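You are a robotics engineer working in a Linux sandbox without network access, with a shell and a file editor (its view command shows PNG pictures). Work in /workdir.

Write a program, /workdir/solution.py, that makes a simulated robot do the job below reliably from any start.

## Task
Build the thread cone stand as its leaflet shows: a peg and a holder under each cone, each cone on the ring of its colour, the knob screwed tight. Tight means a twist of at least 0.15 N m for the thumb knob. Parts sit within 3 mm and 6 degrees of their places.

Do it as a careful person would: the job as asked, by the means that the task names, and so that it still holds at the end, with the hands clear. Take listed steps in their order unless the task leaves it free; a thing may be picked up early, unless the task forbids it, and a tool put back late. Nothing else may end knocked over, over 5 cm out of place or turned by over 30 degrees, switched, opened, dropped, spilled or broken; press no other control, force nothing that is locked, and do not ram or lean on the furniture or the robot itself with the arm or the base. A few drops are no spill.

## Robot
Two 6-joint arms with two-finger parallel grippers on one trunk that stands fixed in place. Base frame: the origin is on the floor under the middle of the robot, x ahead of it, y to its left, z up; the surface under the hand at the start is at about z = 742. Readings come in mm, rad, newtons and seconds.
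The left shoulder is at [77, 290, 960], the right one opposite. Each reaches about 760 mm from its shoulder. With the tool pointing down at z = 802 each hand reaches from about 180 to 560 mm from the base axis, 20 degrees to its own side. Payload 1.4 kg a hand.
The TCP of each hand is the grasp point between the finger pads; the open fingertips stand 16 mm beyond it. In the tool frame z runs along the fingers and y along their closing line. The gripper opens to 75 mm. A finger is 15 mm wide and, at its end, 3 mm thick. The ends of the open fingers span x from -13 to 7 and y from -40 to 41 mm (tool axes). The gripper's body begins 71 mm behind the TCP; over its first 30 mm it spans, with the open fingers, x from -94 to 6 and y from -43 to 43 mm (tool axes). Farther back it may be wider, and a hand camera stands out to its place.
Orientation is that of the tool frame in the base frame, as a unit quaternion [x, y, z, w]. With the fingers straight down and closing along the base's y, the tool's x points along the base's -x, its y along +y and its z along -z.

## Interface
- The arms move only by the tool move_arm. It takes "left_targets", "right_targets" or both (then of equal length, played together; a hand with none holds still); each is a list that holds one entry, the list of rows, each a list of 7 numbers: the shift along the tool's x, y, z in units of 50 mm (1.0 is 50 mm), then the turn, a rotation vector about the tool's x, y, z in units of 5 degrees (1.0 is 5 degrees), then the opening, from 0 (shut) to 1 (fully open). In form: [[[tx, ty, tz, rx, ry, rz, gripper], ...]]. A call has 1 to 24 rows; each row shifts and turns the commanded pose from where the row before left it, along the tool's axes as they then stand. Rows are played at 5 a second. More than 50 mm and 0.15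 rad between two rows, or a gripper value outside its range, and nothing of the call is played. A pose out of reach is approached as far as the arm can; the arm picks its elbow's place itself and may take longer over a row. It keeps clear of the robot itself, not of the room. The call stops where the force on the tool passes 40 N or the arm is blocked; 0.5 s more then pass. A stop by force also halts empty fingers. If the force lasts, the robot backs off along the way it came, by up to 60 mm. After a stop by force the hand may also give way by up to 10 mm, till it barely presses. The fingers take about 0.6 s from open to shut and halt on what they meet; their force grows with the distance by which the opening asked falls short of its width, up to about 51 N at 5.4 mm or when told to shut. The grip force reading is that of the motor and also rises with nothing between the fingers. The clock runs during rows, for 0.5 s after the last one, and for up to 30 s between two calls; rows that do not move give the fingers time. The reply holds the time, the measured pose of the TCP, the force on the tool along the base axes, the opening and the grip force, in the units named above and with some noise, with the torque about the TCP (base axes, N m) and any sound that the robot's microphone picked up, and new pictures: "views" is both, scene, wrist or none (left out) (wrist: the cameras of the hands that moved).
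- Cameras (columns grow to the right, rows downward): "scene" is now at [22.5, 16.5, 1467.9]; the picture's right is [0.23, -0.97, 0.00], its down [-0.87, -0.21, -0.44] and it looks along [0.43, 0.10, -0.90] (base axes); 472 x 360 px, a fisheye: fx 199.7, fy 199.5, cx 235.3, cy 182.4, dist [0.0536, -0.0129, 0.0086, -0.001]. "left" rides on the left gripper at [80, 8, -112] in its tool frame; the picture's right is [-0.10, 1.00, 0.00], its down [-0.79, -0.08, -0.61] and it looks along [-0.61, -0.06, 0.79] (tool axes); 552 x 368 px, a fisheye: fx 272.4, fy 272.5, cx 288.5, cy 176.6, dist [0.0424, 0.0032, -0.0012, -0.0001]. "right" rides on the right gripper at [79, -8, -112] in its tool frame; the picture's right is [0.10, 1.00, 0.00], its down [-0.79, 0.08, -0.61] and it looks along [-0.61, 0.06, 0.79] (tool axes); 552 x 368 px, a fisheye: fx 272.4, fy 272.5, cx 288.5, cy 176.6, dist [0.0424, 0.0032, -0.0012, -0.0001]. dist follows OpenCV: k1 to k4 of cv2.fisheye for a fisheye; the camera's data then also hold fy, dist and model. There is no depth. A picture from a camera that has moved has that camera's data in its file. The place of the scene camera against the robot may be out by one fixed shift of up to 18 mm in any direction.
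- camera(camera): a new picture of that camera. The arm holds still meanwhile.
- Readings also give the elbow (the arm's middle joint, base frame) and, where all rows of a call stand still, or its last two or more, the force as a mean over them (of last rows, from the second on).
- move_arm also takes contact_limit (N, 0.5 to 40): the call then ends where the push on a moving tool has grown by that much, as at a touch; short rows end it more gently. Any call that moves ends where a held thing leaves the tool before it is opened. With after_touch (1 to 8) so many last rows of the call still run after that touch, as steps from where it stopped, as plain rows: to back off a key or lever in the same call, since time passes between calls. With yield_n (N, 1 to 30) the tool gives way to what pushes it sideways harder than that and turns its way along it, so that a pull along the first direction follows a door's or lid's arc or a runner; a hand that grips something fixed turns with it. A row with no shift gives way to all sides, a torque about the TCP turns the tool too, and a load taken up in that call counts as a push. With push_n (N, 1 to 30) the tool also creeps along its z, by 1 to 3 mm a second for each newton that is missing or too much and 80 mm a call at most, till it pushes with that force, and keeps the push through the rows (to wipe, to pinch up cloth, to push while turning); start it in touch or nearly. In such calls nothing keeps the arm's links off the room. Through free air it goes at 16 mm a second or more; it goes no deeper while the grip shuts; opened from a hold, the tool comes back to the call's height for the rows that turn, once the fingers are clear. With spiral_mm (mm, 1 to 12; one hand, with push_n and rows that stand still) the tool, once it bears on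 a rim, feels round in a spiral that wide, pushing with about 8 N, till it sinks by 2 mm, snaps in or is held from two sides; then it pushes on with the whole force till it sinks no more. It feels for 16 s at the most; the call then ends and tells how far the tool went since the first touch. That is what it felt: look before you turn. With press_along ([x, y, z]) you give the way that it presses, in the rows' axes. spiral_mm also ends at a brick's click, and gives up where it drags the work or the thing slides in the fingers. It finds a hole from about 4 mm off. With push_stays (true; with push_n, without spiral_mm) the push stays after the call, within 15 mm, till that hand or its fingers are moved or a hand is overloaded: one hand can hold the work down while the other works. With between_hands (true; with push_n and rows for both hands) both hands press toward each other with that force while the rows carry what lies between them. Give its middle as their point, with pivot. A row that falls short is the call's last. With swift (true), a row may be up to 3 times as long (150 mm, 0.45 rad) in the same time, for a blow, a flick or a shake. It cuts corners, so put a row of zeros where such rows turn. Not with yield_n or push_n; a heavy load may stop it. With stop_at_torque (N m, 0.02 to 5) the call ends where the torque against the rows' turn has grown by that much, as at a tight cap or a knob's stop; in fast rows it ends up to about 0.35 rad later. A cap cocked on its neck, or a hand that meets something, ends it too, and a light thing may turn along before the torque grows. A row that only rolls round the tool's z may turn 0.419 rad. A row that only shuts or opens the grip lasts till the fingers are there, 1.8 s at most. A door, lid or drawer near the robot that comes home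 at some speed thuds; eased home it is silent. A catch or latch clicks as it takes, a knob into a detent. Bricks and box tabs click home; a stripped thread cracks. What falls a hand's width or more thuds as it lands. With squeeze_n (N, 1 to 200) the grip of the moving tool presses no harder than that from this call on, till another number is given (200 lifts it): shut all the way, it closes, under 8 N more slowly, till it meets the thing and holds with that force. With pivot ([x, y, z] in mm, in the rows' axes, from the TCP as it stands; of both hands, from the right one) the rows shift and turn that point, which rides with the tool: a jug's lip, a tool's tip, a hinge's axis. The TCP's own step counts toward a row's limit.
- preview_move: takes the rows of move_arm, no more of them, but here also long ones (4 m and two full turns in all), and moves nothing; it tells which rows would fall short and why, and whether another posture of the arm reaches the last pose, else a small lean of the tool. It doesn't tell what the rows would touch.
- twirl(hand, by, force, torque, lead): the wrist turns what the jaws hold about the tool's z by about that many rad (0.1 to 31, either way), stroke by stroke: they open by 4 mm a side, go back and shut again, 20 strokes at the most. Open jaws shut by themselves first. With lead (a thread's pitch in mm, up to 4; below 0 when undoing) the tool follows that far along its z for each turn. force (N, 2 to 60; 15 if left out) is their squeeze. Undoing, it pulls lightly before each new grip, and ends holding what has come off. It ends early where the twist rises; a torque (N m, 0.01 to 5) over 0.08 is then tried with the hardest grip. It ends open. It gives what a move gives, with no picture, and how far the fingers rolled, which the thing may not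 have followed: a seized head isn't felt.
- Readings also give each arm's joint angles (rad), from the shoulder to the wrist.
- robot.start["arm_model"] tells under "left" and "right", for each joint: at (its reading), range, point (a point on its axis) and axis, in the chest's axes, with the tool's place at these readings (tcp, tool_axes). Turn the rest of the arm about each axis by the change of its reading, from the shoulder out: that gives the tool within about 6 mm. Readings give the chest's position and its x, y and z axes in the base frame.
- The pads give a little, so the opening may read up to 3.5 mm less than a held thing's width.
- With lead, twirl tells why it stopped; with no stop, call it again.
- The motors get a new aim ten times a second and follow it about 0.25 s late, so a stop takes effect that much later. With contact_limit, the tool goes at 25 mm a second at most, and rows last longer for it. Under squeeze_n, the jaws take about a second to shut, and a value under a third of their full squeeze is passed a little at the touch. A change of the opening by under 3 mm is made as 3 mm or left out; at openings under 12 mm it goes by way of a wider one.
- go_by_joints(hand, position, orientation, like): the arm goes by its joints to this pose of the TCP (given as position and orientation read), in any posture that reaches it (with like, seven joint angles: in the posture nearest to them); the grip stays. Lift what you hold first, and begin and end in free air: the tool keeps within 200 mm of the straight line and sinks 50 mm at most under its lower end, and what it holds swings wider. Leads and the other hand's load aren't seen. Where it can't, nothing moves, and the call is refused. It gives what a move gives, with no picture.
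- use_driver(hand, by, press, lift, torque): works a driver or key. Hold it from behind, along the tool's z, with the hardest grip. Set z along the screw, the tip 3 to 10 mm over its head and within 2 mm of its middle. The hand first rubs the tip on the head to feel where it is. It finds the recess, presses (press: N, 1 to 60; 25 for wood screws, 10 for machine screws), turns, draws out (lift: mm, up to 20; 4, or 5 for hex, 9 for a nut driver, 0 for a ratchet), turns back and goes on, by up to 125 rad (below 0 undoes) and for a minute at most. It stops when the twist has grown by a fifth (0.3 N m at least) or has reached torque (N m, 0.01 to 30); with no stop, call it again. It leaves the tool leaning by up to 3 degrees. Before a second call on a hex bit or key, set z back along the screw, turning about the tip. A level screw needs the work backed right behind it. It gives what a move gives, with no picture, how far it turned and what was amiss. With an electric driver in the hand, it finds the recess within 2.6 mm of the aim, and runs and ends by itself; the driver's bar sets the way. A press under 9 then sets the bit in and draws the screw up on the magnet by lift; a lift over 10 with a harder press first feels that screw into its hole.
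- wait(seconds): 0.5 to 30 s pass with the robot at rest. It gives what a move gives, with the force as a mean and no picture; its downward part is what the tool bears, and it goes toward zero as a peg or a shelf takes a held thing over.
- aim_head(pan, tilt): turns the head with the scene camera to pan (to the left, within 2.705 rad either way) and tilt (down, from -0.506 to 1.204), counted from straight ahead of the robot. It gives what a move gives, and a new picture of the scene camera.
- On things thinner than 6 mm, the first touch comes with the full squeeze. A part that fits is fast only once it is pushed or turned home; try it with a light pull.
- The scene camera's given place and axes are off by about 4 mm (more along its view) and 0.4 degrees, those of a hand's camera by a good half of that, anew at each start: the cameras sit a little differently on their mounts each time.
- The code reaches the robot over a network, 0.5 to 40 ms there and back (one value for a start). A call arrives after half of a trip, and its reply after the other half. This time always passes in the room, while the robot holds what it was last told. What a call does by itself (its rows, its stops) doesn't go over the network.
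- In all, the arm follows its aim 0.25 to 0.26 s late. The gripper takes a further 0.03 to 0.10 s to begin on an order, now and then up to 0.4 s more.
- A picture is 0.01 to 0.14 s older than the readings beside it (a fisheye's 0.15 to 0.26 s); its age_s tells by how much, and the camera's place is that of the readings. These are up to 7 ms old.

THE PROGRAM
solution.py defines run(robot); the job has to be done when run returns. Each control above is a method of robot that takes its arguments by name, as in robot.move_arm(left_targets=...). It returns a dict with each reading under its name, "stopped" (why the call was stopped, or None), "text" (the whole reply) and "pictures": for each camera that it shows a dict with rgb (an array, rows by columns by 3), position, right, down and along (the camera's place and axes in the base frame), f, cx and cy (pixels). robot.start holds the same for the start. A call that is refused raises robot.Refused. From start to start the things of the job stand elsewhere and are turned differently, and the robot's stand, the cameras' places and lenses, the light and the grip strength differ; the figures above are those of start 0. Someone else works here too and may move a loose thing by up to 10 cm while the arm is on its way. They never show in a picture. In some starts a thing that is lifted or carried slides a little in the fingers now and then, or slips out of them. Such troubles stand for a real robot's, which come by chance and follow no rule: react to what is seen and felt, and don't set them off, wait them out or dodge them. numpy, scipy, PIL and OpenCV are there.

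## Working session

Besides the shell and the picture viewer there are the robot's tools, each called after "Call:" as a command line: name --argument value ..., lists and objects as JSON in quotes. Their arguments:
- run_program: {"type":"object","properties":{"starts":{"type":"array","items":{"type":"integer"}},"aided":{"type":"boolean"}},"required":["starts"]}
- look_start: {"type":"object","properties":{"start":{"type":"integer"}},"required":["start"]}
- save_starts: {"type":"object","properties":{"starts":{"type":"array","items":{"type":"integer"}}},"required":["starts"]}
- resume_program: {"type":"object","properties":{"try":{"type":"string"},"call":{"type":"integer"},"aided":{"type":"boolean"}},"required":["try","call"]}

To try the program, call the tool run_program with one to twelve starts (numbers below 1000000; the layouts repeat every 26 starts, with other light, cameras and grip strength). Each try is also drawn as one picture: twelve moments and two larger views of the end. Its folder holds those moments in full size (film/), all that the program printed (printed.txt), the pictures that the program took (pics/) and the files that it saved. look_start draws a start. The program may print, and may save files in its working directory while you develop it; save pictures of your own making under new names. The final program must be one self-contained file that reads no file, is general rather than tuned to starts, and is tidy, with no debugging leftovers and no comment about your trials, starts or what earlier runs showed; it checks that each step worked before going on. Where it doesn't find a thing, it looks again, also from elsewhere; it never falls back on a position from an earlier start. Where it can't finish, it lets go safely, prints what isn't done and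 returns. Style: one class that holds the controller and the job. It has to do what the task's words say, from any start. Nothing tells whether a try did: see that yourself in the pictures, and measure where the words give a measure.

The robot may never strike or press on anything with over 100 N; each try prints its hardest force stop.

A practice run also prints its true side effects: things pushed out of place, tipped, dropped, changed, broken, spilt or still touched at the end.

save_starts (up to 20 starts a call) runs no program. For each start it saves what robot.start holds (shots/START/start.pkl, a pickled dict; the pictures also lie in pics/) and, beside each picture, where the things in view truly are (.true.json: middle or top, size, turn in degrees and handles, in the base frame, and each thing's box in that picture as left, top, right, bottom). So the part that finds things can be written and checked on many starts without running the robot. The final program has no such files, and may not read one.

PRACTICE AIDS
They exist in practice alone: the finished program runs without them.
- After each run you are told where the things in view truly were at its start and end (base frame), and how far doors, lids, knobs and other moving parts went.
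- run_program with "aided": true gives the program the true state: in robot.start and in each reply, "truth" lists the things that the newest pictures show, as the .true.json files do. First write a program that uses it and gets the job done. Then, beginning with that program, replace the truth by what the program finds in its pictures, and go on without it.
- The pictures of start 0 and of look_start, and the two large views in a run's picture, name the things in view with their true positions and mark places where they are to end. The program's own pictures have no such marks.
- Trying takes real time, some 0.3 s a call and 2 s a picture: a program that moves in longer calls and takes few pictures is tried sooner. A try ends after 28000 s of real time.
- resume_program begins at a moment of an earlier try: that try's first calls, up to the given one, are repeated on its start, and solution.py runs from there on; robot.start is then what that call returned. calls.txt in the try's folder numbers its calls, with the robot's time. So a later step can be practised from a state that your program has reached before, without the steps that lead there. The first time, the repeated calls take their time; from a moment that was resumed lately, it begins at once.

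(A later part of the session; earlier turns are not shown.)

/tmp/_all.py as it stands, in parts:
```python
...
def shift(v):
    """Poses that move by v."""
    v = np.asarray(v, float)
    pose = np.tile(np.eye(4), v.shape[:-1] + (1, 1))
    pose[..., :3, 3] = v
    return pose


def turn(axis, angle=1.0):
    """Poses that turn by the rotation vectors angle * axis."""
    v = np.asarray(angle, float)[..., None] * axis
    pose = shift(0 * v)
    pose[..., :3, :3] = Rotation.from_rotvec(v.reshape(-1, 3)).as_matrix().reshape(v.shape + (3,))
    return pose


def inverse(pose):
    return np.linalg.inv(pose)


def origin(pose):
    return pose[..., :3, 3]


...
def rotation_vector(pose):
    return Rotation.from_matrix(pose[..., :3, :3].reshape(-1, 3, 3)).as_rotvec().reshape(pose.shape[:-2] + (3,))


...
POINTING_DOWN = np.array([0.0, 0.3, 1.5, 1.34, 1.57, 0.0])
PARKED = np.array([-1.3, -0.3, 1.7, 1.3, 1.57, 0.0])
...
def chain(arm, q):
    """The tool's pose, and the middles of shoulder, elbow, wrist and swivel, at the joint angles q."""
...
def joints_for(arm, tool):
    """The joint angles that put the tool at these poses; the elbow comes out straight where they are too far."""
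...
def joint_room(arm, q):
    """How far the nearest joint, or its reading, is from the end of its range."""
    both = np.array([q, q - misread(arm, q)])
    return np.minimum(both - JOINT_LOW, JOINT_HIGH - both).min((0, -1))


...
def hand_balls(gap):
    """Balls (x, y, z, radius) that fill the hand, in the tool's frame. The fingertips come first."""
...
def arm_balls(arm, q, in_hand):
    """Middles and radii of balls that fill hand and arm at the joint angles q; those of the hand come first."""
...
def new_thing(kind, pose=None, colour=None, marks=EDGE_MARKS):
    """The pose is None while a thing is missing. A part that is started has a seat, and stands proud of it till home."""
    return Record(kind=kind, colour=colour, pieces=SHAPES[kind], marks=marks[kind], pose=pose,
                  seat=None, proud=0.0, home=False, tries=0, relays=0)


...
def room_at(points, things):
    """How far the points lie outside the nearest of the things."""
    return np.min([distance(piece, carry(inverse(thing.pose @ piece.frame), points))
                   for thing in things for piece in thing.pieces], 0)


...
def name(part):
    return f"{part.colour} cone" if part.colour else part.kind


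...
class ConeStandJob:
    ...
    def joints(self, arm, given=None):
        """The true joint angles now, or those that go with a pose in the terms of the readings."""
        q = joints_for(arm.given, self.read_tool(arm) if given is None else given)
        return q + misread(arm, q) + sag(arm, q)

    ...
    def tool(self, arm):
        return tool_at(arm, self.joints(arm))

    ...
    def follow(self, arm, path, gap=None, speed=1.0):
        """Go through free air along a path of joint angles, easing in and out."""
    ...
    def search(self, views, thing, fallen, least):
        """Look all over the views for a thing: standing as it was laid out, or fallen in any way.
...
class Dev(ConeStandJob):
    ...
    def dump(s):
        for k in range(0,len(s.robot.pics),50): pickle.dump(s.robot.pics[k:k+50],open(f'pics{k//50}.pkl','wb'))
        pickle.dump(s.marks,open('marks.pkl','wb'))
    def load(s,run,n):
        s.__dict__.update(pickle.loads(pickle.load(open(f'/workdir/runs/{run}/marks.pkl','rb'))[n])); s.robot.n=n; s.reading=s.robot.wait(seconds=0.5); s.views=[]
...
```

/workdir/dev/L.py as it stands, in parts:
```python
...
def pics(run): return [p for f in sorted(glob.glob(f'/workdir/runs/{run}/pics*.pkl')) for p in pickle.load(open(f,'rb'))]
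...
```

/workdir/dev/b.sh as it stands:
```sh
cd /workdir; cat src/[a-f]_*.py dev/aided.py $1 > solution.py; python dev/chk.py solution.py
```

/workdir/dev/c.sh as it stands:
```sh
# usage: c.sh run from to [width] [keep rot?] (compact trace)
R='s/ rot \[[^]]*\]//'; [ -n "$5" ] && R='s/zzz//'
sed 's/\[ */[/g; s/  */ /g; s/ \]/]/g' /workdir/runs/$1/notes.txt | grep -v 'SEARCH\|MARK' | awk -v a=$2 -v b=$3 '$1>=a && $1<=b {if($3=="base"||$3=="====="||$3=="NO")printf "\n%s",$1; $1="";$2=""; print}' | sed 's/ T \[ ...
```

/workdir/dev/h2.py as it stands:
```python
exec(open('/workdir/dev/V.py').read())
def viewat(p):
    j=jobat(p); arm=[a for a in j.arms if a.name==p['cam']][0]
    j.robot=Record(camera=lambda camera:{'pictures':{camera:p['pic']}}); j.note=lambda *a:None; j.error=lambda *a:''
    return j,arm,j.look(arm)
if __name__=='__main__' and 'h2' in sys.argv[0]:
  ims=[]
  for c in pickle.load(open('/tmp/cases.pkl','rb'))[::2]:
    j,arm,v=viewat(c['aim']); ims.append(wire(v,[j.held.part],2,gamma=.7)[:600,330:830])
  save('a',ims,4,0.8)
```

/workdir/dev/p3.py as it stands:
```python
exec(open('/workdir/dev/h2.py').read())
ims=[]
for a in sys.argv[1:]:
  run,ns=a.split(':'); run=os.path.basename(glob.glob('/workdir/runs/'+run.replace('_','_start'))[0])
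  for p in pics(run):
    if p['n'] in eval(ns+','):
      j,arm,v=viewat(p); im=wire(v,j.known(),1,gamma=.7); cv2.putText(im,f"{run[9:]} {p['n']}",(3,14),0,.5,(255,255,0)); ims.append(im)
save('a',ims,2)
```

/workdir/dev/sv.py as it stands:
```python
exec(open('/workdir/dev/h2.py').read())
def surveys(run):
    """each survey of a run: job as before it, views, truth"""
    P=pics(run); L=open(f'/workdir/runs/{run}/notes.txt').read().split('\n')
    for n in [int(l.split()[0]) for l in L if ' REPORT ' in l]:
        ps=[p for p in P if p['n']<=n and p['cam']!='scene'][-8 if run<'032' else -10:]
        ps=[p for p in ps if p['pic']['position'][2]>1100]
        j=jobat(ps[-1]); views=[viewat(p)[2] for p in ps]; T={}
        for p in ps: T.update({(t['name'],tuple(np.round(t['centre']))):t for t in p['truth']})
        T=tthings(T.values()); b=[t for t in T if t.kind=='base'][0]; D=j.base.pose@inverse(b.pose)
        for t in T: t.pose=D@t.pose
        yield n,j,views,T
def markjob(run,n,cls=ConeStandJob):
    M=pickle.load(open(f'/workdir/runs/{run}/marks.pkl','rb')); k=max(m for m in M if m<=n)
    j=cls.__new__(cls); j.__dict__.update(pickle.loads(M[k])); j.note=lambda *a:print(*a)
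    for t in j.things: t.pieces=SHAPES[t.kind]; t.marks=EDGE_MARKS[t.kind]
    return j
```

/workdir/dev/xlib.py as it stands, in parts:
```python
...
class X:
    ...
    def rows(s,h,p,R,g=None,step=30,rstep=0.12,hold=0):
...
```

Call:
run_program --starts '[131,139,149,151,152,154]' --aided true

```text
start 131: the program ran to its end; ended at 1348 s after 751 calls; force stops 0; side effects: none; picture: runs/038_start131/film.png
truly, at the start (base frame, mm): cone stand base middle [493.0, -108.0, 750.0], turned 0.0 degrees; spool peg middle [536.0, 248.0, 791.0], turned -102.0 degrees; cone holder middle [301.0, 113.0, 751.0], turned -100.0 degrees; red thread cone middle [478.0, -281.0, 794.0], turned 29.0 degrees; spool peg middle [526.0, 199.0, 791.0], turned -102.0 degrees; cone holder middle [274.0, -45.0, 751.0], turned -104.0 degrees; yellow thread cone middle [283.0, -241.0, 794.0], turned 38.0 degrees; spool peg middle [515.0, 150.0, 791.0], turned -102.0 degrees; cone holder middle [275.0, -119.0, 751.0], turned -177.0 degrees; green thread cone middle [489.0, -406.0, 794.0], turned -101.0 degrees; spool peg middle [505.0, 101.0, 791.0], turned -102.0 degrees; cone holder middle [623.0, 80.0, 751.0], turned 85.0 degrees; blue thread cone middle [375.0, -504.0, 794.0], turned -40.0 degrees; square mast middle [495.0, 52.0, 849.0], turned -102.0 degrees; thread guide cross middle [305.0, -378.0, 746.0], turned -180.0 degrees; thumb knob middle [494.0, 318.0, 747.0], turned 69.0 degrees
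truly, at the end (base frame, mm): cone stand base middle [493.0, -108.0, 750.0], turned 0.0 degrees; red thread cone middle [440.0, -160.0, 820.0], turned 69.0 degrees; yellow thread cone middle [543.0, -160.0, 820.0], turned -80.0 degrees; green thread cone middle [544.0, -53.0, 820.0], turned 11.0 degrees; blue thread cone middle [439.0, -56.0, 820.0], turned 88.0 degrees; square mast middle [493.0, -108.0, 851.0], turned -180.0 degrees; thread guide cross middle [493.0, -108.0, 939.0], turned -90.0 degrees; thumb knob middle [493.0, -108.0, 958.0], turned 67.0 degrees
Looking again, because the left arm was stopped: stopped in row 6 (left hand): the held thing left the tool; the commanded pose is now the measured one.
The stand is built.

start 139: the program ran to its end; ended at 1200 s after 664 calls; force stops 0; side effects: none; picture: runs/038_start139/film.png
truly, at the start (base frame, mm): cone stand base middle [401.0, -171.0, 755.0], turned -16.0 degrees; spool peg middle [645.0, 143.0, 796.0], turned -114.0 degrees; cone holder middle [433.0, 181.0, 756.0], turned 31.0 degrees; red thread cone middle [384.0, -531.0, 799.0], turned -113.0 degrees; spool peg middle [624.0, 97.0, 796.0], turned -114.0 degrees; cone holder middle [440.0, 280.0, 756.0], turned 32.0 degrees; yellow thread cone middle [549.0, -293.0, 799.0], turned 75.0 degrees; spool peg middle [604.0, 52.0, 796.0], turned -114.0 degrees; cone holder middle [432.0, 21.0, 756.0], turned -147.0 degrees; green thread cone middle [521.0, -452.0, 799.0], turned 164.0 degrees; spool peg middle [583.0, 6.0, 796.0], turned -114.0 degrees; cone holder middle [532.0, 338.0, 756.0], turned 101.0 degrees; blue thread cone middle [600.0, -185.0, 799.0], turned 42.0 degrees; square mast middle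 [563.0, -39.0, 854.0], turned -114.0 degrees; thread guide cross middle [274.0, -429.0, 751.0], turned -175.0 degrees; thumb knob middle [392.0, 117.0, 752.0], turned -112.0 degrees
truly, at the end (base frame, mm): cone stand base middle [399.0, -128.0, 755.0], turned -3.0 degrees; spool peg middle [349.0, -73.0, 798.0], turned -153.0 degrees; red thread cone middle [343.0, -178.0, 825.0], turned -32.0 degrees; spool peg middle [453.0, -78.0, 798.0], turned -123.0 degrees; cone holder middle [453.0, -78.0, 782.0], turned -61.0 degrees; yellow thread cone middle [446.0, -183.0, 825.0], turned 68.0 degrees; cone holder middle [447.0, -183.0, 782.0], turned 0.0 degrees; green thread cone middle [452.0, -78.0, 825.0], turned -158.0 degrees; spool peg middle [344.0, -177.0, 799.0], turned -81.0 degrees; cone holder middle [349.0, -73.0, 782.0], turned 52.0 degrees; blue thread cone middle [348.0, -72.0, 825.0], turned -31.0 degrees; square mast middle [399.0, -128.0, 856.0], turned 177.0 degrees; thread guide cross middle [399.0, -128.0, 944.0], turned -93.0 degrees; thumb knob middle [399.0, -128.0, 963.0], turned -82.0 degrees
Looking again, because the peg can't be fitted as it is held.
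The stand is built.

start 149: the program ran to its end; ended at 1270 s after 621 calls; force stops 0; side effects: none; picture: runs/038_start149/film.png
truly, at the start (base frame, mm): cone stand base middle [465.0, -47.0, 762.0], turned 82.0 degrees; spool peg middle [548.0, 300.0, 802.0], turned -94.0 degrees; cone holder middle [409.0, 165.0, 763.0], turned -54.0 degrees; red thread cone middle [428.0, -221.0, 806.0], turned 113.0 degrees; spool peg middle [545.0, 250.0, 802.0], turned -94.0 degrees; cone holder middle [318.0, 30.0, 763.0], turned -41.0 degrees; yellow thread cone middle [625.0, -56.0, 806.0], turned -125.0 degrees; spool peg middle [541.0, 200.0, 802.0], turned -94.0 degrees; cone holder middle [686.0, 347.0, 763.0], turned -142.0 degrees; green thread cone middle [555.0, -222.0, 806.0], turned 157.0 degrees; spool peg middle [538.0, 151.0, 802.0], turned -94.0 degrees; cone holder middle [552.0, 402.0, 763.0], turned -18.0 degrees; blue thread cone middle [528.0, -350.0, 806.0], turned 54.0 degrees; square mast middle [534.0, 101.0, 861.0], turned -94.0 degrees; thread guide cross middle [352.0, -349.0, 758.0], turned 51.0 degrees; thumb knob middle [634.0, 260.0, 758.0], turned 146.0 degrees
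truly, at the end (base frame, mm): cone stand base middle [464.0, -46.0, 762.0], turned 81.0 degrees; red thread cone middle [509.0, -106.0, 832.0], turned 82.0 degrees; spool peg middle [419.0, 14.0, 805.0], turned -67.0 degrees; yellow thread cone middle [524.0, -4.0, 832.0], turned -152.0 degrees; cone holder middle [420.0, 13.0, 789.0], turned -168.0 degrees; green thread cone middle [693.0, -223.0, 772.0], turned 168.0 degrees; blue thread cone middle [405.0, -90.0, 832.0], turned 94.0 degrees; square mast middle [464.0, -47.0, 863.0], turned -98.0 degrees; thread guide cross middle [352.0, -349.0, 758.0], turned 51.0 degrees; thumb knob middle [634.0, 260.0, 758.0], turned 146.0 degrees
Looking again, because the holder is no longer where it was.
Looking again, because the right arm was stopped: stopped in row 5 (right hand): the held thing left the tool; the commanded pose is now the measured one.
Looking again, because the fingers were held up on their way to the green cone.
Looking again, because the green cone can't be brought to its place.
Looking again, because the green cone can't be brought to its place.
Looking again, because the green cone can't be brought to its place.
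Looking again, because the green cone can't be brought to its place.
Looking again, because the green cone can't be brought to its place.
Looking again, because the green cone can't be brought to its place.
Looking again, because the green cone can't be brought to its place.
Not in place: green cone, cross, knob

start 151: the program ran to its end; ended at 1135 s after 638 calls; force stops 0; side effects: none; picture: runs/038_start151/film.png
truly, at the start (base frame, mm): cone stand base middle [453.0, -26.0, 745.0], turned -91.0 degrees; spool peg middle [457.0, 359.0, 785.0], turned -90.0 degrees; cone holder middle [539.0, 204.0, 746.0], turned 80.0 degrees; red thread cone middle [440.0, -355.0, 789.0], turned 166.0 degrees; spool peg middle [457.0, 309.0, 785.0], turned -90.0 degrees; cone holder middle [536.0, 320.0, 746.0], turned -172.0 degrees; yellow thread cone middle [249.0, 123.0, 789.0], turned -30.0 degrees; spool peg middle [458.0, 259.0, 785.0], turned -90.0 degrees; cone holder middle [246.0, 25.0, 746.0], turned -63.0 degrees; green thread cone middle [699.0, -207.0, 789.0], turned -108.0 degrees; spool peg middle [458.0, 209.0, 785.0], turned -90.0 degrees; cone holder middle [351.0, 159.0, 746.0], turned -54.0 degrees; blue thread cone middle [553.0, -218.0, 789.0], turned 73.0 degrees; square mast middle [458.0, 159.0, 844.0], turned -90.0 degrees; thread guide cross middle [263.0, -215.0, 741.0], turned 174.0 degrees; thumb knob middle [357.0, 419.0, 741.0], turned -162.0 degrees
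truly, at the end (base frame, mm): cone stand base middle [453.0, -25.0, 745.0], turned -91.0 degrees; red thread cone middle [399.0, 28.0, 815.0], turned -97.0 degrees; yellow thread cone middle [398.0, -77.0, 815.0], turned -59.0 degrees; green thread cone middle [504.0, -80.0, 815.0], turned -67.0 degrees; blue thread cone middle [504.0, 26.0, 815.0], turned 41.0 degrees; square mast middle [452.0, -25.0, 846.0], turned -91.0 degrees; thread guide cross middle [452.0, -25.0, 934.0], turned -93.0 degrees; thumb knob middle [452.0, -25.0, 952.0], turned 165.0 degrees
The stand is built.

start 152: the program ran to its end; ended at 1274 s after 683 calls; force stops 0; side effects: none; picture: runs/038_start152/film.png
truly, at the start (base frame, mm): cone stand base middle [388.0, 68.0, 747.0], turned -87.0 degrees; spool peg middle [463.0, 448.0, 788.0], turned -98.0 degrees; cone holder middle [560.0, 216.0, 748.0], turned 62.0 degrees; red thread cone middle [486.0, -328.0, 791.0], turned -168.0 degrees; spool peg middle [456.0, 398.0, 788.0], turned -98.0 degrees; cone holder middle [236.0, 23.0, 748.0], turned 128.0 degrees; yellow thread cone middle [278.0, -142.0, 791.0], turned 88.0 degrees; spool peg middle [449.0, 349.0, 788.0], turned -98.0 degrees; cone holder middle [550.0, 120.0, 748.0], turned -157.0 degrees; green thread cone middle [367.0, -133.0, 791.0], turned -71.0 degrees; spool peg middle [442.0, 299.0, 788.0], turned -98.0 degrees; cone holder middle [317.0, 312.0, 748.0], turned 79.0 degrees; blue thread cone middle [536.0, -154.0, 791.0], turned -94.0 degrees; square mast middle [435.0, 250.0, 846.0], turned -98.0 degrees; thread guide cross middle [373.0, -321.0, 743.0], turned 96.0 degrees; thumb knob middle [223.0, 136.0, 744.0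], turned 137.0 degrees
truly, at the end (base frame, mm): cone stand base middle [386.0, 67.0, 747.0], turned -87.0 degrees; red thread cone middle [330.0, 116.0, 817.0], turned 77.0 degrees; spool peg middle [337.0, 13.0, 790.0], turned -146.0 degrees; yellow thread cone middle [336.0, 14.0, 817.0], turned 66.0 degrees; green thread cone middle [440.0, 18.0, 817.0], turned -40.0 degrees; blue thread cone middle [435.0, 122.0, 817.0], turned -156.0 degrees; square mast middle [386.0, 67.0, 848.0], turned -89.0 degrees; thread guide cross middle [386.0, 68.0, 936.0], turned 91.0 degrees; thumb knob middle [386.0, 67.0, 955.0], turned 130.0 degrees
Looking again, because the right arm could not get where it was sent.
Looking again, because the holder is no longer where it was.
Looking again, because the left arm could not get where it was sent.
Looking again, because the left arm could not get where it was sent.
The stand is built.

start 154: the program ran to its end; ended at 1202 s after 667 calls; force stops 0; side effects: none; picture: runs/038_start154/film.png
truly, at the start (base frame, mm): cone stand base middle [328.0, -39.0, 761.0], turned 81.0 degrees; spool peg middle [541.0, 341.0, 801.0], turned -86.0 degrees; cone holder middle [349.0, 196.0, 762.0], turned 142.0 degrees; red thread cone middle [446.0, -251.0, 805.0], turned 157.0 degrees; spool peg middle [545.0, 291.0, 801.0], turned -86.0 degrees; cone holder middle [376.0, 464.0, 762.0], turned 20.0 degrees; yellow thread cone middle [513.0, -95.0, 805.0], turned 88.0 degrees; spool peg middle [548.0, 242.0, 801.0], turned -86.0 degrees; cone holder middle [399.0, 386.0, 762.0], turned -92.0 degrees; green thread cone middle [362.0, -223.0, 805.0], turned 73.0 degrees; spool peg middle [552.0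, 192.0, 801.0], turned -86.0 degrees; cone holder middle [390.0, 310.0, 762.0], turned 153.0 degrees; blue thread cone middle [217.0, -207.0, 805.0], turned -84.0 degrees; square mast middle [556.0, 142.0, 860.0], turned -86.0 degrees; thread guide cross middle [225.0, -344.0, 757.0], turned -27.0 degrees; thumb knob middle [248.0, 288.0, 757.0], turned 153.0 degrees
truly, at the end (base frame, mm): cone stand base middle [328.0, -38.0, 761.0], turned 81.0 degrees; spool peg middle [285.0, 22.0, 804.0], turned -141.0 degrees; red thread cone middle [370.0, -100.0, 831.0], turned 145.0 degrees; cone holder middle [284.0, 22.0, 788.0], turned -54.0 degrees; yellow thread cone middle [388.0, 5.0, 831.0], turned 124.0 degrees; cone holder middle [267.0, -80.0, 788.0], turned 141.0 degrees; green thread cone middle [284.0, 22.0, 831.0], turned -159.0 degrees; spool peg middle [268.0, -80.0, 804.0], turned -69.0 degrees; blue thread cone middle [266.0, -79.0, 831.0], turned 50.0 degrees; square mast middle [328.0, -38.0, 862.0], turned -99.0 degrees; thread guide cross middle [328.0, -38.0, 950.0], turned -9.0 degrees; thumb knob middle [328.0, -38.0, 968.0], turned 171.0 degrees
Looking again, because the right arm was stopped: stopped in row 7 (right hand): the held thing left the tool; the commanded pose is now the measured one.
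Looking again, because the right arm could not get where it was sent.
The stand is built.
```

```bash
cd /workdir; python dev/o.py '038*'; for s in 131 149 154; do n=$(grep "held thing left" runs/038_start$s/notes.txt | head -1 | awk '{print $1}'); echo "--$s"; sh dev/c.sh 038_start$s $((n-9)) $n 100 | grep -v '^$' | tail -1; grep SEARCH runs/038_start$s/notes.txt | awk -v n=$n '$1>n' | head -4; done; grep -h "out of reach" runs/038*/notes.txt | cut -c1-250
```

```text
131 53:peL35 81:peL50!~ 126:FpeR20(V6/10 s0.96)(V8/10 s0.96) 144:peL35 180:peL20 212:maR45 241:hoR45 266:hoL50 295:hoR45 323:hoL35 354:yeR-10 377:reR35 400:blR10 422:RELAY-gre 437:grL60 [447 the left arm was stopped: stopped in row 6 (left hand): the ] 471:RELAY-gre 487:RELAY-gre 504:grL65 529:crR20 555:knL45 588:FknR30 END:cone[51,55,83]t0
139 54:peL35 87:peL50!~ [112 the peg can't be fitted as it is held] R:co83 R:co89 R:co84 R:co78 R:ma74 R:pe80 R:pe100 R:cr58 R:ho76 R:ho57 R:ho92 R:ho110 R:kn63 147:FpeR10(V7/14 s0.92) 163:peL40 188:FpeL10(V13/8 s0.71)(V17/8 s0.75) 205:peL60 231:maR45! 271:FmaR10 284:hoL45 310:hoR40 337:hoL45 368:hoR45 393:grR10 414:yeR10 438:blR35 459:reR35 480:crR10 502:knR20 530:FknR30
149 54:peL30 88:peL60 118:FpeR10(V7/12 s0.65)(V10/12 s0.65) 138:peL10 172:peL20 203:maL40 225:hoL45 254:hoR20 281:hoL40 309:hoR45(I0.18) [313 the holder is no longer where it was] 335:hoR45 361:yeL60(I0.45)~ 389:reR20 411:grR20 [419 the right arm was stopped: stopped in row 5 (right hand): th] 443:blR35 466:RELAY-gre [470 the fingers were held up on their way to the green cone] [493 the green cone can't be brought to its place] [514 the green cone can't be brought to its place] [535 the green cone can't be brought to its place] [556 the green cone can't be brought to its place] [577 the green cone can't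 be brought to its place] [598 the green cone can't be brought to its place] [619 the green cone can't be brought to its place]
151 54:peL20(V-3/-0 s0.93) 85:peL30 116:peL-10 145:peL20 179:maL30 207:hoL45 229:hoR-10 256:hoL40 286:hoL40 313:grR60 339:blL65 365:reR10 386:yeR35 410:crL30 438:knL30! 483:FknR35 END:cone[-52,-55,83]t0
152 54:peL10 85:peL20 111:peL10 142:peL-10 174:maL10 197:hoR20 [204 the right arm could not get where it was sent] 226:hoL20 250:hoL45 273:hoR45(I0.00) [278 the holder is no longer where it was] 300:hoR45 325:hoL40 349:grL20 375:blL50 396:yeL10 420:reR-20 445:crR30 471:knL-10 [475 the left arm could not get where it was sent] 496:knL-10 [502 the left arm could not get where it was sent] 523:knL-10 552:FknL30
154 54:peL20 84:peL20 119:peL10 155:peL50 184:FpeR10(V-0/12 s0.38)(V17/12 s0.38) 199:maL35 223:hoL45 248:hoL45 274:hoR50 309:hoL20 337:yeR20 362:reR0 384:grR10 [392 the right arm was stopped: stopped in row 7 (right hand): th] R:co27 418:blR30 [424 the right arm could not get where it was sent] R:co27 445:blR-10 469:RELAY-gre(I0.53) 486:RELAY-gre 502:grR10 525:crR10 549:knR35 574:FknR20 END:cone[-55,-51,83]t0 END:cone[-50,55,83]t0
--131
 inspect [-1.9 -0.5 -0.9] 0.62 0.52 err [-2.7 -2.5 -1.4] tilt 0/0; gripped [-1.3 -0.1 -0.5] 42.50 50.50; hold [-0 0.2 0.6] [-0 0.1 -0] 0.84 0.83 err [-2.9 -1.3 -0.2] tilt 2.7/3 -> [-2.8 -1.2 0.3] tilt 2.; bring green cone 30.01 [0.3 -1 0]; TEXT ['heard: thud' 'stopped in row 6 (left hand): the held thing left the tool; the commanded pos; TROUBLE the left arm was stopped: stopped in row 6 (left hand): the held thing left the tool; the ;
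 471  824.5 SEARCH green cone False
 471  824.5 SEARCH green cone True [ 521.5 -421.7  766.1] -0.10 0.72 1.00
--149
411 ===== green cone right 20.00 39.05 [557 -224 742] green; inspect [-0.1 -0.6 -0.6] 0.84 0.91 err [-0.1 -0.8 -0.6] tilt 0/0; gripped [-1.6 -0.5 -1.6] 45.50 52.80; hold [-0.2 0.5 -0.1] [-0.3 -0.1 -0] 0.93 1.00 err [0.1 -1.2 -0.1] tilt 1.9/2 -> [-0.2 -0.9 -0.2] t; bring green cone 26.54 [-0.1 1 0]; TEXT ['heard: thud' 'stopped in row 5 (right hand): the held thing left the tool; the commanded po; TROUBLE the right arm was stopped: stopped in row 5 (right hand): the held thing left the tool; th;
 443  800.2 SEARCH green cone False
 443  800.2 SEARCH green cone True [ 685.7 -224.6  766.1] -0.10 0.65 1.00
--154
384 ===== green cone right 10.00 44.23 [370.4 -225.9 742] green; inspect [1.1 -0.3 0.2] 0.87 1.00 err [3.1 -0.6 -0.1] tilt 0/0; gripped [0.9 -1.3 -0.9] 44.90 60.50; hold [-0.4 0.1 0.1] [-0.1 0 0] 0.91 0.99 err [4 -0.4 0.1] tilt 0.6/1 -> [3.6 -0.4 0.2] tilt 0.5/1 ; bring green cone 31.74 [0.2 1 -0]; TEXT ['heard: thud' 'stopped in row 7 (right hand): the held thing left the tool; the commanded po; TROUBLE the right arm was stopped: stopped in row 7 (right hand): the held thing left the tool; th;
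 418  726.9 SEARCH green cone False
 418  726.9 SEARCH green cone True [ 256.7 -178.1  792.1] -0.10 0.68 1.00
 386  708.5    TEXT ["right hand out of reach, approached as far as the arm can: row 4 (row 4: the arm would meet the robot's body; short by 8.0 mm and 0.035 rad)"]
 199  383.9    TEXT ["right hand out of reach, approached as far as the arm can: row 24 (row 24: the arm would meet the robot's body; short by 5.0 mm and 0.0 rad)"]
 203  387.2    TEXT ["right hand out of reach, approached as far as the arm can: row 1 (row 1: the arm would meet the robot's body; short by 6.0 mm and 0.0 rad)"]
 204  388.0    TEXT ["right hand out of reach, approached as far as the arm can: row 1 (row 1: the arm would meet the robot's body; short by 6.0 mm and 0.0 rad)"]
 227  436.9    TEXT ["left hand out of reach, approached as far as the arm can: row 16 (row 16: the arm would meet the robot's body; short by 8.0 mm and 0.0 rad)"]
 230  439.5    TEXT ["left hand out of reach, approached as far as the arm can: row 1 (row 1: the arm would meet the robot's body; short by 7.0 mm and 0.0 rad)"]
 318  609.6    TEXT ["right hand out of reach, approached as far as the arm can: row 4 (row 4: the arm would meet the robot's body; short by 10.0 mm and 0.035 rad)"]
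 474  860.5    TEXT ["left hand out of reach, approached as far as the arm can: row 2 (row 2: the arm would meet the robot's body; short by 14.0 mm and 0.0 rad)"]
 475  861.3    TEXT ["left hand out of reach, approached as far as the arm can: row 1 (row 1: the arm would meet the robot's body; short by 4.0 mm and 0.0 rad)"]
 501  913.9    TEXT ["left hand out of reach, approached as far as the arm can: row 1 (row 1: the arm would meet the robot's body; short by 3.0 mm and 0.0 rad)"]
 502  914.6    TEXT ["left hand out of reach, approached as far as the arm can: row 1 (row 1: the arm would meet the robot's body; short by 4.0 mm and 0.0 rad)"]
 423  757.8    TEXT ["right hand out of reach, approached as far as the arm can: row 3 (row 3: the arm would meet the robot's body; short by 3.0 mm and 0.0 rad)"]
 424  758.7    TEXT ["right hand out of reach, approached as far as the arm can: row 2 (row 2: the arm would meet the robot's body; short by 3.0 mm and 0.0 rad)"]
```

```bash
cd /workdir; cat > dev/q6.py <<'E'
import glob,sys,re,os,numpy as np
for r in sorted(glob.glob('/workdir/runs/'+sys.argv[1])):
    if not os.path.exists(r+'/notes.txt'): continue
    kind=None; o=[]; k=0; last=None
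    for l in open(r+'/notes.txt'):
        l=re.sub(r'\s+',' ',l).replace('[ ','[').replace(' ]',']'); w=l.split()
        if len(w)<4: continue
        if w[2] in('=====','RELAY'): kind=w[3]; k=0; last=None
        if 'TROUBLE' in l and 'left the tool' in l: o.append(f'{w[0]}:{kind}:DROP')
        if w[2]=='hold':
            k+=1
            m=re.search(r'err \[(\S+) (\S+) (\S+)\] tilt (\S+)/(\d+) -> \[(\S+) (\S+) (\S+)\] tilt (\S+)/.* gap (\S+)',l)
            if m:
                g=np.array(m.groups(),float)
                if k<=2 and (g[2]-(last[7] if last is not None else 0)>3.5 or abs(g[3]-g[4])>3.5): o.append(f'{w[0]}:{kind}#{k} dz{g[2]:.0f} tilt{g[3]:.0f}/{g[4]:.0f}')
                last=g
    if o: print(r.split('/')[-1].replace('_start',':'),*o)
E
python dev/q6.py '0[23]*'; ls -d runs/02[7-9]* runs/03* | wc -l
```

```text
024:30 153:peg#2 dz-4 tilt0/4
024:31 607:knob#2 dz-1 tilt0/6
026:34 104:peg#1 dz4 tilt1/1
027:60 459:blue#1 dz5 tilt2/2 538:knob#2 dz-2 tilt0/6
027:64 628:knob#2 dz-1 tilt0/6
029:54 91:cross#2 dz6 tilt0/1
031:79 110:peg#2 dz-2 tilt0/4
031:80 437:red#2 dz5 tilt1/2
032:83 127:peg#1 dz4 tilt0/1
032:86 397:blue#1 dz4 tilt2/2
032:87 382:green:DROP
033:104 179:mast#1 dz22 tilt2/1
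034:104 377:green#1 dz5 tilt2/2 482:cross#2 dz4 tilt1/2
034:115 495:cross#2 dz5 tilt0/0 660:cross#2 dz7 tilt0/1 701:cross#2 dz8 tilt1/1 742:cross#2 dz6 tilt0/0
034:117 352:red:DROP 353:red:DROP
034:118 126:peg#2 dz-9 tilt0/13
034:119 338:blue:DROP
035:115 391:red:DROP
035:121 214:holder#1 dz4 tilt0/0
038:131 447:green:DROP
038:149 373:yellow#1 dz22 tilt1/2 419:green:DROP
038:154 392:green:DROP 477:green#1 dz23 tilt96/96
56
```

```bash
cd /workdir; sh dev/c.sh 038_start149 466 495 200 1; grep -E "REPORT|SEARCH|LOST" runs/038_start149/notes.txt | tail -9 | cut -c1-120; cat dev/k20.py; rm -f v/a.png; python dev/p3.py 038_149:468 038_154:471
```

```text
466 base 0.28 0.24 [-1.1 0.5 -0] [-0 -0 0.1]; VERIFY blue cone 0.00 [-0.7 -0.5 0.1] 0.92 1.00 true [-0.7 -0.6 0] tilt 0 base [464 -46 762] 81; RELAY green cone right [674 -280.1 772] [390.2 -199.5 772] -31.77 96.00; inspect [1.8 -0.4 -1.7] 0.82 0.85 err [-0.8 -5.1 -0.6] tilt 96/96; TROUBLE the fingers were held up on their way to the green cone; REPORT co1 cr3 kn3; TROUBLE the green cone can't be brought to its place;
 443  800.2 SEARCH green cone True [ 685.7 -224.6  766.1] -0.10 0.65 1.00
 443  800.2 REPORT co2 co5 cr3 kn3
 493  912.0 REPORT co1 cr3 kn3
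 514  968.6 REPORT co4 cr4 kn3
 535 1024.8 REPORT co4 cr4 kn3
 556 1080.7 REPORT co4 cr3 kn3
 577 1136.0 REPORT co3 cr4 kn3
 598 1191.8 REPORT co4 cr4 kn3
 619 1247.0 REPORT co1 cr3 kn3
argv=sys.argv[:] if 'sys' in globals() else __import__('sys').argv[:]
import sys; sys.argv=sys.argv[:1]
exec(open('/workdir/dev/plan.py').read())
rng=np.random.default_rng(int(argv[3]) if len(argv)>3 else 0)
for kr in argv[1].split(','):
  kind,r=kr.split(':'); out=[]
  for n in rng.permutation(26)[:int(argv[2])]:
    j=mk(int(n)); t0=time.time()
    for k in list(KINDS)[:list(KINDS).index(kind)+1]:
        ps=[t for t in j.things if t.kind==k]; ps=[ps[i] for i in rng.permutation(len(ps))]
        for t in ps[:rng.integers(len(ps))] if k==kind else ps:
            s=j.seats_for(t); t.seat=max(s,key=lambda s:(j.base.pose@s)[0,3]); t.home=True
    j.set_base(j.base.pose); part=ps[-1]; rest=list(resting_poses(part,True))[int(r)]
    while True:
        P=shift([*(origin(part.pose)[:2]+rng.normal(0,70,2)),j.table])@turn(Z,rng.uniform(0,6.3))@rest
        if room_at(carry(P,np.vstack([corners(part),np.array(KINDS[kind].balls)[:,:3]])),j.known(part)).min()>0 and 200<P[0,3]<700: break
    part.pose=P
    try:
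        k=0
        while not part.home and k<30: j.next_step(); k+=1
        out.append('+'+''.join(x[9:]+'>' for x in j.o if 'RELAY' in x)+[x for x in j.o if x[0] not in 'RF'][-1][2:])
    except RuntimeError as e: out.append(f"FAIL{n}{middle(part)[:2].round()}{part.relays}")
    if time.time()-t0>20: out[-1]+=f'/{time.time()-t0:.0f}s'
  print(kr,*out,flush=True)
```

View /workdir/v/a.png

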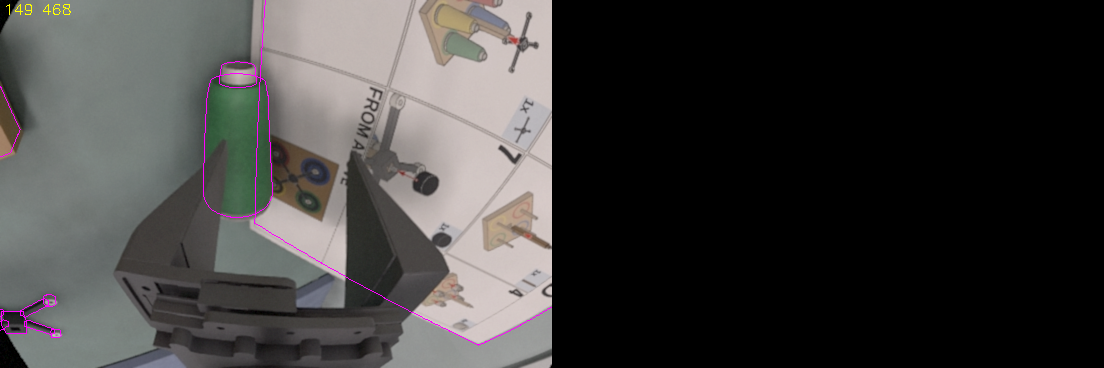

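```bash
cd /workdir; cat > dev/q7.py <<'E'
exec(open('/workdir/dev/sv.py').read())
import re
for r in sorted(glob.glob('/workdir/runs/'+sys.argv[1])):
    run=os.path.basename(r)
    if not os.path.exists(r+'/notes.txt'): continue
    ns=[(int(l.split()[0]),re.search(r'short by (\S+) mm and (\S+)',l).groups()) for l in open(r+'/notes.txt') if "robot's body" in l]
    if not ns: continue
    M=pickle.load(open(r+'/marks.pkl','rb')); P=pics(run)
    for n,s in ns:
        if n in M: j=markjob(run,n); arm=j.held.arm; q=joints_for(arm.given,arm.aim); tag='aim'
        else:
            p=[p for p in P if n<p['n']<=n+2]
            if not p: print(run,n,s,'-'); continue
            j,arm,v=viewat(p[0]); q=joints_for(arm.given,arm.aim); tag='pic'
        g=arm.given; tool,pts=chain(g,q); mid,rad=arm_balls(g,q,hand_balls(60)); tr=new_thing('trunk',np.eye(4))
        room=room_at(mid,[tr])-rad; k=room[:-1].argmin()
        print(run,n,s,tag,arm.name[0],q.round(2).tolist(),'tcp',origin(tool).round(),'cam',origin(tool@g.mount).round(),'wrist',pts[2].round(),'sw',pts[3].round(),'room',room[k].round(),k-len(room))
E
python dev/q7.py '03[2-8]*'
```

```text
032_start101 387 ('6.0', '0.017') aim r [0.36, 0.22, 2.79, -0.44, 1.61, 0.05] tcp [ 306. -212.  756.] cam [ 187. -257.  808.] wrist [ 218. -240.  982.] sw [ 255. -226.  920.] room -14.0 -11
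032_start87 366 ('4.0', '0.017') aim r [0.31, 0.14, 2.8, -0.27, 1.46, -0.2] tcp [ 280. -219.  760.] cam [ 180. -290.  822.] wrist [ 216. -250.  994.] sw [ 248. -240.  928.] room -21.0 -11
034_start111 307 ('4.0', '0.017') aim r [0.74, 0.28, 2.53, -0.12, 1.57, 0.06] tcp [276. -98. 767.] cam [ 190. -182.  833.] wrist [ 229. -145. 1002.] sw [ 253. -123.  935.] room -11.0 -11
034_start111 308 ('6.0', '0.017') aim r [0.74, 0.31, 2.55, -0.07, 1.57, 0.06] tcp [ 257. -115.  753.] cam [ 176. -195.  831.] wrist [ 227. -147.  994.] sw [ 246. -130.  924.] room -25.0 -11
034_start117 414 ('10.0', '0.035') aim r [1.07, 0.33, 2.44, -0.45, 1.83, 0.23] tcp [278.  32. 811.] cam [182. -65. 825.] wrist [ 180.  -80. 1004.] sw [206. -32. 953.] room -20.0 -11
035_start118 119 ('13.0', '0.052') aim r [0.41, 0.3, 2.56, 0.22, 1.56, -0.04] tcp [ 239. -221.  751.] cam [ 166. -267.  858.] wrist [ 265. -210.  994.] sw [ 270. -208.  920.] room -7.0 -11
038_start139 386 ('8.0', '0.035') aim r [0.42, 0.25, 2.79, -0.44, 1.57, -0.06] tcp [ 294. -197.  750.] cam [ 186. -261.  806.] wrist [ 215. -230.  978.] sw [ 249. -215.  915.] room -15.0 -11
038_start152 199 ('5.0', '0.0') -
038_start152 203 ('6.0', '0.0') -
038_start152 204 ('6.0', '0.0') pic r [-0.15, 0.16, 1.28, 1.3, 1.78, -1.72] tcp [ 438. -433. 1105.] cam [ 399. -480. 1228.] wrist [ 354. -343. 1312.] sw [ 383. -348. 1244.] room 164.0 -2
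038_start152 227 ('8.0', '0.0') pic l [1.0, 0.29, 2.25, 0.25, 1.45, -0.23] tcp [227.  21. 805.] cam [201. 133. 879.] wrist [ 213.   63. 1045.] sw [227.  41. 976.] room 9.0 -33
038_start152 230 ('7.0', '0.0') -
038_start152 318 ('10.0', '0.035') aim r [0.95, 0.51, 2.37, -0.3, 1.82, 0.34] tcp [293. -23. 743.] cam [186. -94. 791.] wrist [218. -81. 968.] sw [241. -49. 905.] room -6.0 -11
038_start152 474 ('14.0', '0.0') -
038_start152 475 ('4.0', '0.0') pic l [-0.21, 0.18, 1.26, 1.31, 1.67, -1.69] tcp [ 436.  442. 1096.] cam [ 392.  501. 1212.] wrist [ 356.  363. 1311.] sw [ 384.  369. 1243.] room 164.0 -2
038_start152 501 ('3.0', '0.0') -
038_start152 502 ('4.0', '0.0') pic l [-0.31, 0.18, 1.26, 1.31, 1.67, -1.72] tcp [ 423.  478. 1096.] cam [ 376.  533. 1213.] wrist [ 349.  392. 1311.] sw [ 376.  401. 1243.] room 164.0 -2
038_start154 423 ('3.0', '0.0') -
038_start154 424 ('3.0', '0.0') pic r [-0.34, 0.2, 1.24, 1.34, 1.59, -1.66] tcp [ 419. -476. 1087.] cam [ 370. -539. 1199.] wrist [ 351. -402. 1310.] sw [ 376. -411. 1240.] room 163.0 -2
```

```bash
cd /workdir; sh dev/c.sh 038_start139 94 165 135 1| grep -v '^$' ; grep -E "SEARCH|LOST" runs/038_start139/notes.txt | awk '$1>100' | cut -c1-100; echo; sh dev/c.sh 038_start131 90 127 135 1| grep -v '^$'
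```

```text
 hold [1.2 -0.2 0.7] [-0.1 -0.1 -0] 0.96 1.00 err [1.3 -0.3 -0.4] tilt 0.8/1 -> [1.6 -1.5 0.3] tilt 0.8/1 gap 8.50; bring peg 32.69 [-0.5 0.9 0]; hold [0.8 0 0] [0 -0.1 -0] 0.97 1.00 err [0.2 -1.9 -2.2] tilt 0.4/1 -> [0.6 -2.6 -2.1] tilt 0.4/1 gap 8.50;
96 base 0.12 0.10 [-0.9 0.8 -0.2] [0 0 -0]; hover [-5.5 0.2 4.4] rot [-11.2 -6.2 0]; touch [-4 1.4 -2] rot [-10.4 -5.7 -0.2] F [-3.6 5.3 2.2]; drag 0.8 [-4.2 -1 0.7] rot [-11.2 -6.3 -0.1]; drag 1.2 [-4.2 0.5 0.6] rot [-11.3 -6.5 -0.3]; drag 1.6 [-4.3 -1.3 0.6] rot [-11.6 -6.8 -0.2]; drag 2 [-3.7 0.2 0.7] rot [-11.5 -6.6 -0.5]; drag 2.2 [-3.1 -0.8 0.7] rot [-11.2 -6.6 -0.2]; upright [-1.7 1.1 -0.7] rot [-0.5 0.1 -0.5]; push 6 [0.9 -2 18.3] rot [-0.3 -0.1 -0.4] F [3.9 -5 5.6]; push 9 [0.5 -1.9 18.1] rot [-0.2 -0.1 -0.3] F [1.2 -1.6 8.4]; MISSED; SLID [45.8 46.7 57.7]; hold [-0.8 0 -0.1] [0.1 -6.3 0] 0.95 1.00 err [-3.2 3.3 1.4] tilt 2.2/1 -> [-2.2 1.6 1.6] tilt 4.1/1 gap 8.50; bring peg -inf [-0.5 0.9 0]; TROUBLE the peg can't be fitted as it is held; LOST base [417.5 -178.1 741.8] 0.37 0.97; REPORT co83 co89 co84 co78 ma74 pe80 pe100 cr58 ho76 ho57 ho92 ho110 kn63; bring peg 32.97 [-0.6 0.8 0]; hold [1.6 -0 -0] [0.3 -0.2 -0] 0.96 1.00 err [0.6 0 0.1] tilt 0.6/2 -> [1.7 -1.2 0.1] tilt 0.6/2 gap 8.50;
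125 base 0.15 0.12 [0.3 1.9 0.6] [-0 -0 0.1]; hover [-4.5 -0.1 4] rot [-9.6 -7.9 0.1]; touch [-4.7 -0.4 -0] rot [-9.2 -7.8 -0] F [-0.3 0.5 2.9]; drag 0.8 [-4.9 -0.1 -0.1] rot [-9.9 -8.2 -0.3]; drag 1.2 [-1.6 -0.7 -2.9] rot [-9.6 -8.2 -0.2]; drag 1.6 [-1.7 -0.4 -2.7] rot [-9.6 -8.2 -0.2]; drag 2 [-1.6 -0.9 -2.8] rot [-9.5 -8.2 -0.2]; drag 2.2 [-1.5 -0.4 -2.7] rot [-9.6 -8.1 -0.2]; upright [0.8 -1.9 -4] rot [0.3 0 -0]; push 6 [-0.2 -0.1 15.1] rot [0.1 0.1 -0.4] F [3.4 -4.5 6.3]; push 9 [1 0.2 15] rot [0.2 -0.1 -0.3] F [2 -1.3 10.1]; pull [-0.3 1.6 13] rot [0.5 0.5 -0] F [-2.7 2.6 -3.8]; push 10 [1 0.2 14.9] rot [0.3 -0.2 -0.2] F [4.1 -4.1 9.6]; eased [0.7 1.7 13.2] rot [0.4 0.4 0.1] F [-2.8 2.1 0.2];
147 NO BASE 0.08 0.06; VERIFY peg 13.16 [1 1.9 13.3] 1.00 1.00 true [-1.6 3 13.5] tilt 4 base [403 -126 755] -6; VERIFY peg 13.16 [0.9 2 13.4] 1.00 1.00 true [-1.6 3 13.5] tilt 4 base [403 -126 755] -6;
147 ===== FINISH peg right 10.00 32.53;
151 base 0.60 0.58 [0.9 0.3 0.4] [-0 0 0.1]; VERIFY peg 13.34 [0.3 -0.5 6.8] 0.92 1.00 true [-1.6 3 13.5] tilt 4 base [403 -126 755] -6; VERIFY peg 13.34 [0 -0.4 12.5] 0.91 1.00 true [-1.6 3 13.5] tilt 4 base [403 -126 755] -6; gripped [-1 2.5 -1.5] 8.70 55.20; push 10 [1.1 0.3 3.6] rot [0 0 0.5] F [-1.4 0.1 9.8]; push 15 [1.6 0.6 -6.2] rot [0 0 0.5] F [1.8 0.8 11.3]; eased [0.9 0.1 -6.6] rot [0.2 0.2 0.4] F [-0.6 0 2.7];
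163 base 0.62 0.60 [1 -0.2 0.4] [-0 -0.1 0.1]; VERIFY peg 0.00 [-0.1 0.1 -0.8] 0.97 1.00 true [-1.2 -0.8 0.5] tilt 2 base [403 -125 755] -5;
163 ===== peg left 40.00 43.85 [658.7 135.3 748] blue;
 123  250.9 LOST base [ 417.5 -178.1  741.8] 0.37 0.97
 123  250.9 SEARCH base False [ 419.  -136.1  755. ] 1.00 0.93 1.00

 hold [-0 0 0] [0.1 -0 -0] 0.96 1.00 err [0.2 -2 -1.7] tilt 0.6/1 -> [0.3 -2 -1.6] tilt 0.7/1 gap 8.70;
90 base 0.10 0.07 [-1.1 -0.9 0.1] [-0 -0 -0.1]; hover [-5.7 -0.1 5.6] rot [-8.9 -9 0.1]; touch [-5.7 -0.2 0.5] rot [-8.7 -8.9 -0.1] F [-5.7 4.9 4.9]; drag 0.8 [-5.7 0.8 0.5] rot [-9.3 -9.6 -0.1]; drag 1.2 [-3.4 -1.2 0.1] rot [-9.1 -9.7 0.2]; drag 1.6 [-1.5 0.8 -0.4] rot [-9 -9.7 0.1]; drag 2 [0.1 -0.6 -0.7] rot [-8.7 -9.2 0.2]; drag 2.2 [0.5 0.6 -1] rot [-8.7 -9 -0.1]; upright [1.1 0.4 -1] rot [-0.1 0 -0]; push 6 [0.2 1.6 17.9] rot [0.1 0.1 0.1] F [4.5 -3.6 7]; push 9 [-1.2 -0.7 17.3] rot [0.1 0.2 -0] F [-1.2 1.2 9]; MISSED; SLID [46.4 45.8 60.1]; hold [0.3 -0 0.3] [-0.6 -4.7 -0.1] 0.96 1.00 err [1.7 1.2 -0.5] tilt 0.7/5 -> [3.1 -0.6 -0.1] tilt 4.1/5 gap 8.70;
106 base 0.14 0.12 [1 0.7 1.3] [-0 0 0.1]; hover [-5.4 0.1 3.7] rot [-8.7 -9 -0.2]; touch [-3.1 1 -0.4] rot [-8.6 -8.6 -0.1] F [-1 0.9 2.8]; drag 0.8 [-3.4 0.1 0.4] rot [-9.1 -9.4 0.1]; drag 1.2 [-1 0.2 -0.3] rot [-9 -9.1 -0.2]; drag 1.6 [3.5 -0.1 -3.6] rot [-8.2 -8.5 -0.2]; upright [4.8 0.6 -4.6] rot [0.3 0.6 -0]; push 6 [-1.6 0.2 13.9] rot [-0 0.3 -0.2] F [-1.2 1.8 6.8]; push 9 [-1.9 -1.8 12.1] rot [-0.1 0.1 -0.3] F [-3.7 4 9.5]; pull [-0.7 1.6 11.5] rot [-0 0.4 0.1] F [-1.1 1 -2.3]; push 10 [-0.4 -1.8 9.6] rot [-0.2 -0.1 -0.1] F [0.9 -0.4 9]; eased [-1.2 -1.2 9.8] rot [0 0.1 0.1] F [5.4 -5.9 1.3];
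126 NO BASE 0.00 0.05; VERIFY peg 9.80 [-0.8 0.3 10] 1.00 1.00 true [-0.9 1.1 10.5] tilt 2 base [493 -108 750] 1; VERIFY peg 9.80 [-0.8 0.4 10] 1.00 1.00 true [-0.9 1.1 10.5] tilt 2 base [493 -108 750] 1;
126 ===== FINISH peg right 20.00 31.48;
```

```bash
cd /workdir; cat > dev/m10.py <<'E'
def main(job):
    job.QUIET=True
    R=np.random.default_rng(1); out=[]
    for arm in job.arms: job.follow(arm,[job.joints(arm)-[0,.35,0,0,0,0],PARKED])
    arm=job.arms[1]; job.follow(arm,[POINTING_DOWN-[0,.3,0,0,0,0],POINTING_DOWN])
    y,z,yaw,tilt,roll=R.uniform([-450,750,-2,-0.5,-0.25],[200,900,2.6,1.1,0.25],(20000,5)).T
    A=shift(np.c_[330+0*y,y,z])@turn(Z,yaw)@turn(Y,np.pi-tilt)@turn(X,roll)
    n=0
    for a in A:
        xs=np.arange(0,200,2.); q=joints_for(arm,shift(np.outer(-xs,X))@a)
        m,r=arm_balls(arm,q,hand_balls(75)); room=(room_at(m,[job.trunk])-r)[:,:-1].min(1)
        k=np.argmax(room<-22)
        if k==0 or room[0]<25 or joint_room(arm,q[:k+1]).min()<.03: continue
        b=shift(-xs[k]*X)@a; gap=[1,.45][n%2]; rows=[]
        for u,v in ((arm.aim,a),(a,b)):
            d=inverse(u)@v; rows.append([*(origin(d)/50).tolist(),*(np.degrees(rotation_vector(d))/5).tolist(),gap])
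        o=job.robot.preview_move(right_targets=[rows]); out.append((a,b,gap,o['text'])); n+=1
        if n==400: break
    pickle.dump(out,open('prev.pkl','wb'))
E
sh dev/b.sh dev/m10.py
```

```text
unused time
```

Call:
run_program --starts '[152]' --aided true

```text
start 152: the program ran to its end; ended at 32 s after 405 calls; force stops 0; side effects: none; picture: runs/039_start152/film.png
truly, at the start (base frame, mm): cone stand base middle [388.0, 68.0, 747.0], turned -87.0 degrees; spool peg middle [463.0, 448.0, 788.0], turned -98.0 degrees; cone holder middle [560.0, 216.0, 748.0], turned 62.0 degrees; red thread cone middle [486.0, -328.0, 791.0], turned -168.0 degrees; spool peg middle [456.0, 398.0, 788.0], turned -98.0 degrees; cone holder middle [236.0, 23.0, 748.0], turned 128.0 degrees; yellow thread cone middle [278.0, -142.0, 791.0], turned 88.0 degrees; spool peg middle [449.0, 349.0, 788.0], turned -98.0 degrees; cone holder middle [550.0, 120.0, 748.0], turned -157.0 degrees; green thread cone middle [367.0, -133.0, 791.0], turned -71.0 degrees; spool peg middle [442.0, 299.0, 788.0], turned -98.0 degrees; cone holder middle [317.0, 312.0, 748.0], turned 79.0 degrees; blue thread cone middle [536.0, -154.0, 791.0], turned -94.0 degrees; square mast middle [435.0, 250.0, 846.0], turned -98.0 degrees; thread guide cross middle [373.0, -321.0, 743.0], turned 96.0 degrees; thumb knob middle [223.0, 136.0, 744.0], turned 137.0 degrees
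truly, at the end (base frame, mm): cone stand base middle [388.0, 68.0, 747.0], turned -87.0 degrees; spool peg middle [463.0, 448.0, 788.0], turned -98.0 degrees; cone holder middle [560.0, 216.0, 748.0], turned 62.0 degrees; red thread cone middle [486.0, -328.0, 791.0], turned -168.0 degrees; spool peg middle [456.0, 398.0, 788.0], turned -98.0 degrees; cone holder middle [236.0, 23.0, 748.0], turned 128.0 degrees; yellow thread cone middle [278.0, -142.0, 791.0], turned 88.0 degrees; spool peg middle [449.0, 349.0, 788.0], turned -98.0 degrees; cone holder middle [550.0, 120.0, 748.0], turned -157.0 degrees; green thread cone middle [367.0, -133.0, 791.0], turned -71.0 degrees; cone holder middle [317.0, 312.0, 748.0], turned 79.0 degrees; blue thread cone middle [536.0, -154.0, 791.0], turned -94.0 degrees; square mast middle [435.0, 250.0, 846.0], turned -98.0 degrees; thread guide cross middle [373.0, -321.0, 743.0], turned 96.0 degrees; thumb knob middle [223.0, 136.0, 744.0], turned 137.0 degrees
```

```bash
cd /workdir; cat > dev/q8.py <<'E'
exec(open('/workdir/dev/sv.py').read())
import re,collections
D=pickle.load(open('/workdir/runs/039_start152/prev.pkl','rb'))
print(collections.Counter(re.sub(r'[\d.]+','#',d[3]) for d in D).most_common(4)); print(D[0][3])
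E
python dev/q8.py | cut -c1-1500
```

```text
[("right hand would fall short: row # (row #: the arm would meet the robot's body; short by # mm and # rad; no clear posture reaches the last pose from here)", 306), ("right hand would fall short: row # (row #: the arm would meet the robot's body; short by # mm and # rad; no clear posture reaches the last pose from here; it does with the tool turned by [-#, #, #] rad about the base axes)", 44), ("right hand would fall short: row # (row #: the arm would meet the robot's body; short by # mm and # rad; no clear posture reaches the last pose from here; it does with the tool turned by [#, #, #] rad about the base axes)", 20), ("right hand would fall short: row # (row #: the arm would meet the robot's body; short by # mm and # rad; no clear posture reaches the last pose from here; it does with the tool turned by [-#, #, -#] rad about the base axes)", 18)]
right hand would fall short: row 2 (row 2: the arm would meet the robot's body; short by 35.0 mm and 0.0 rad; no clear posture reaches the last pose from here)
```

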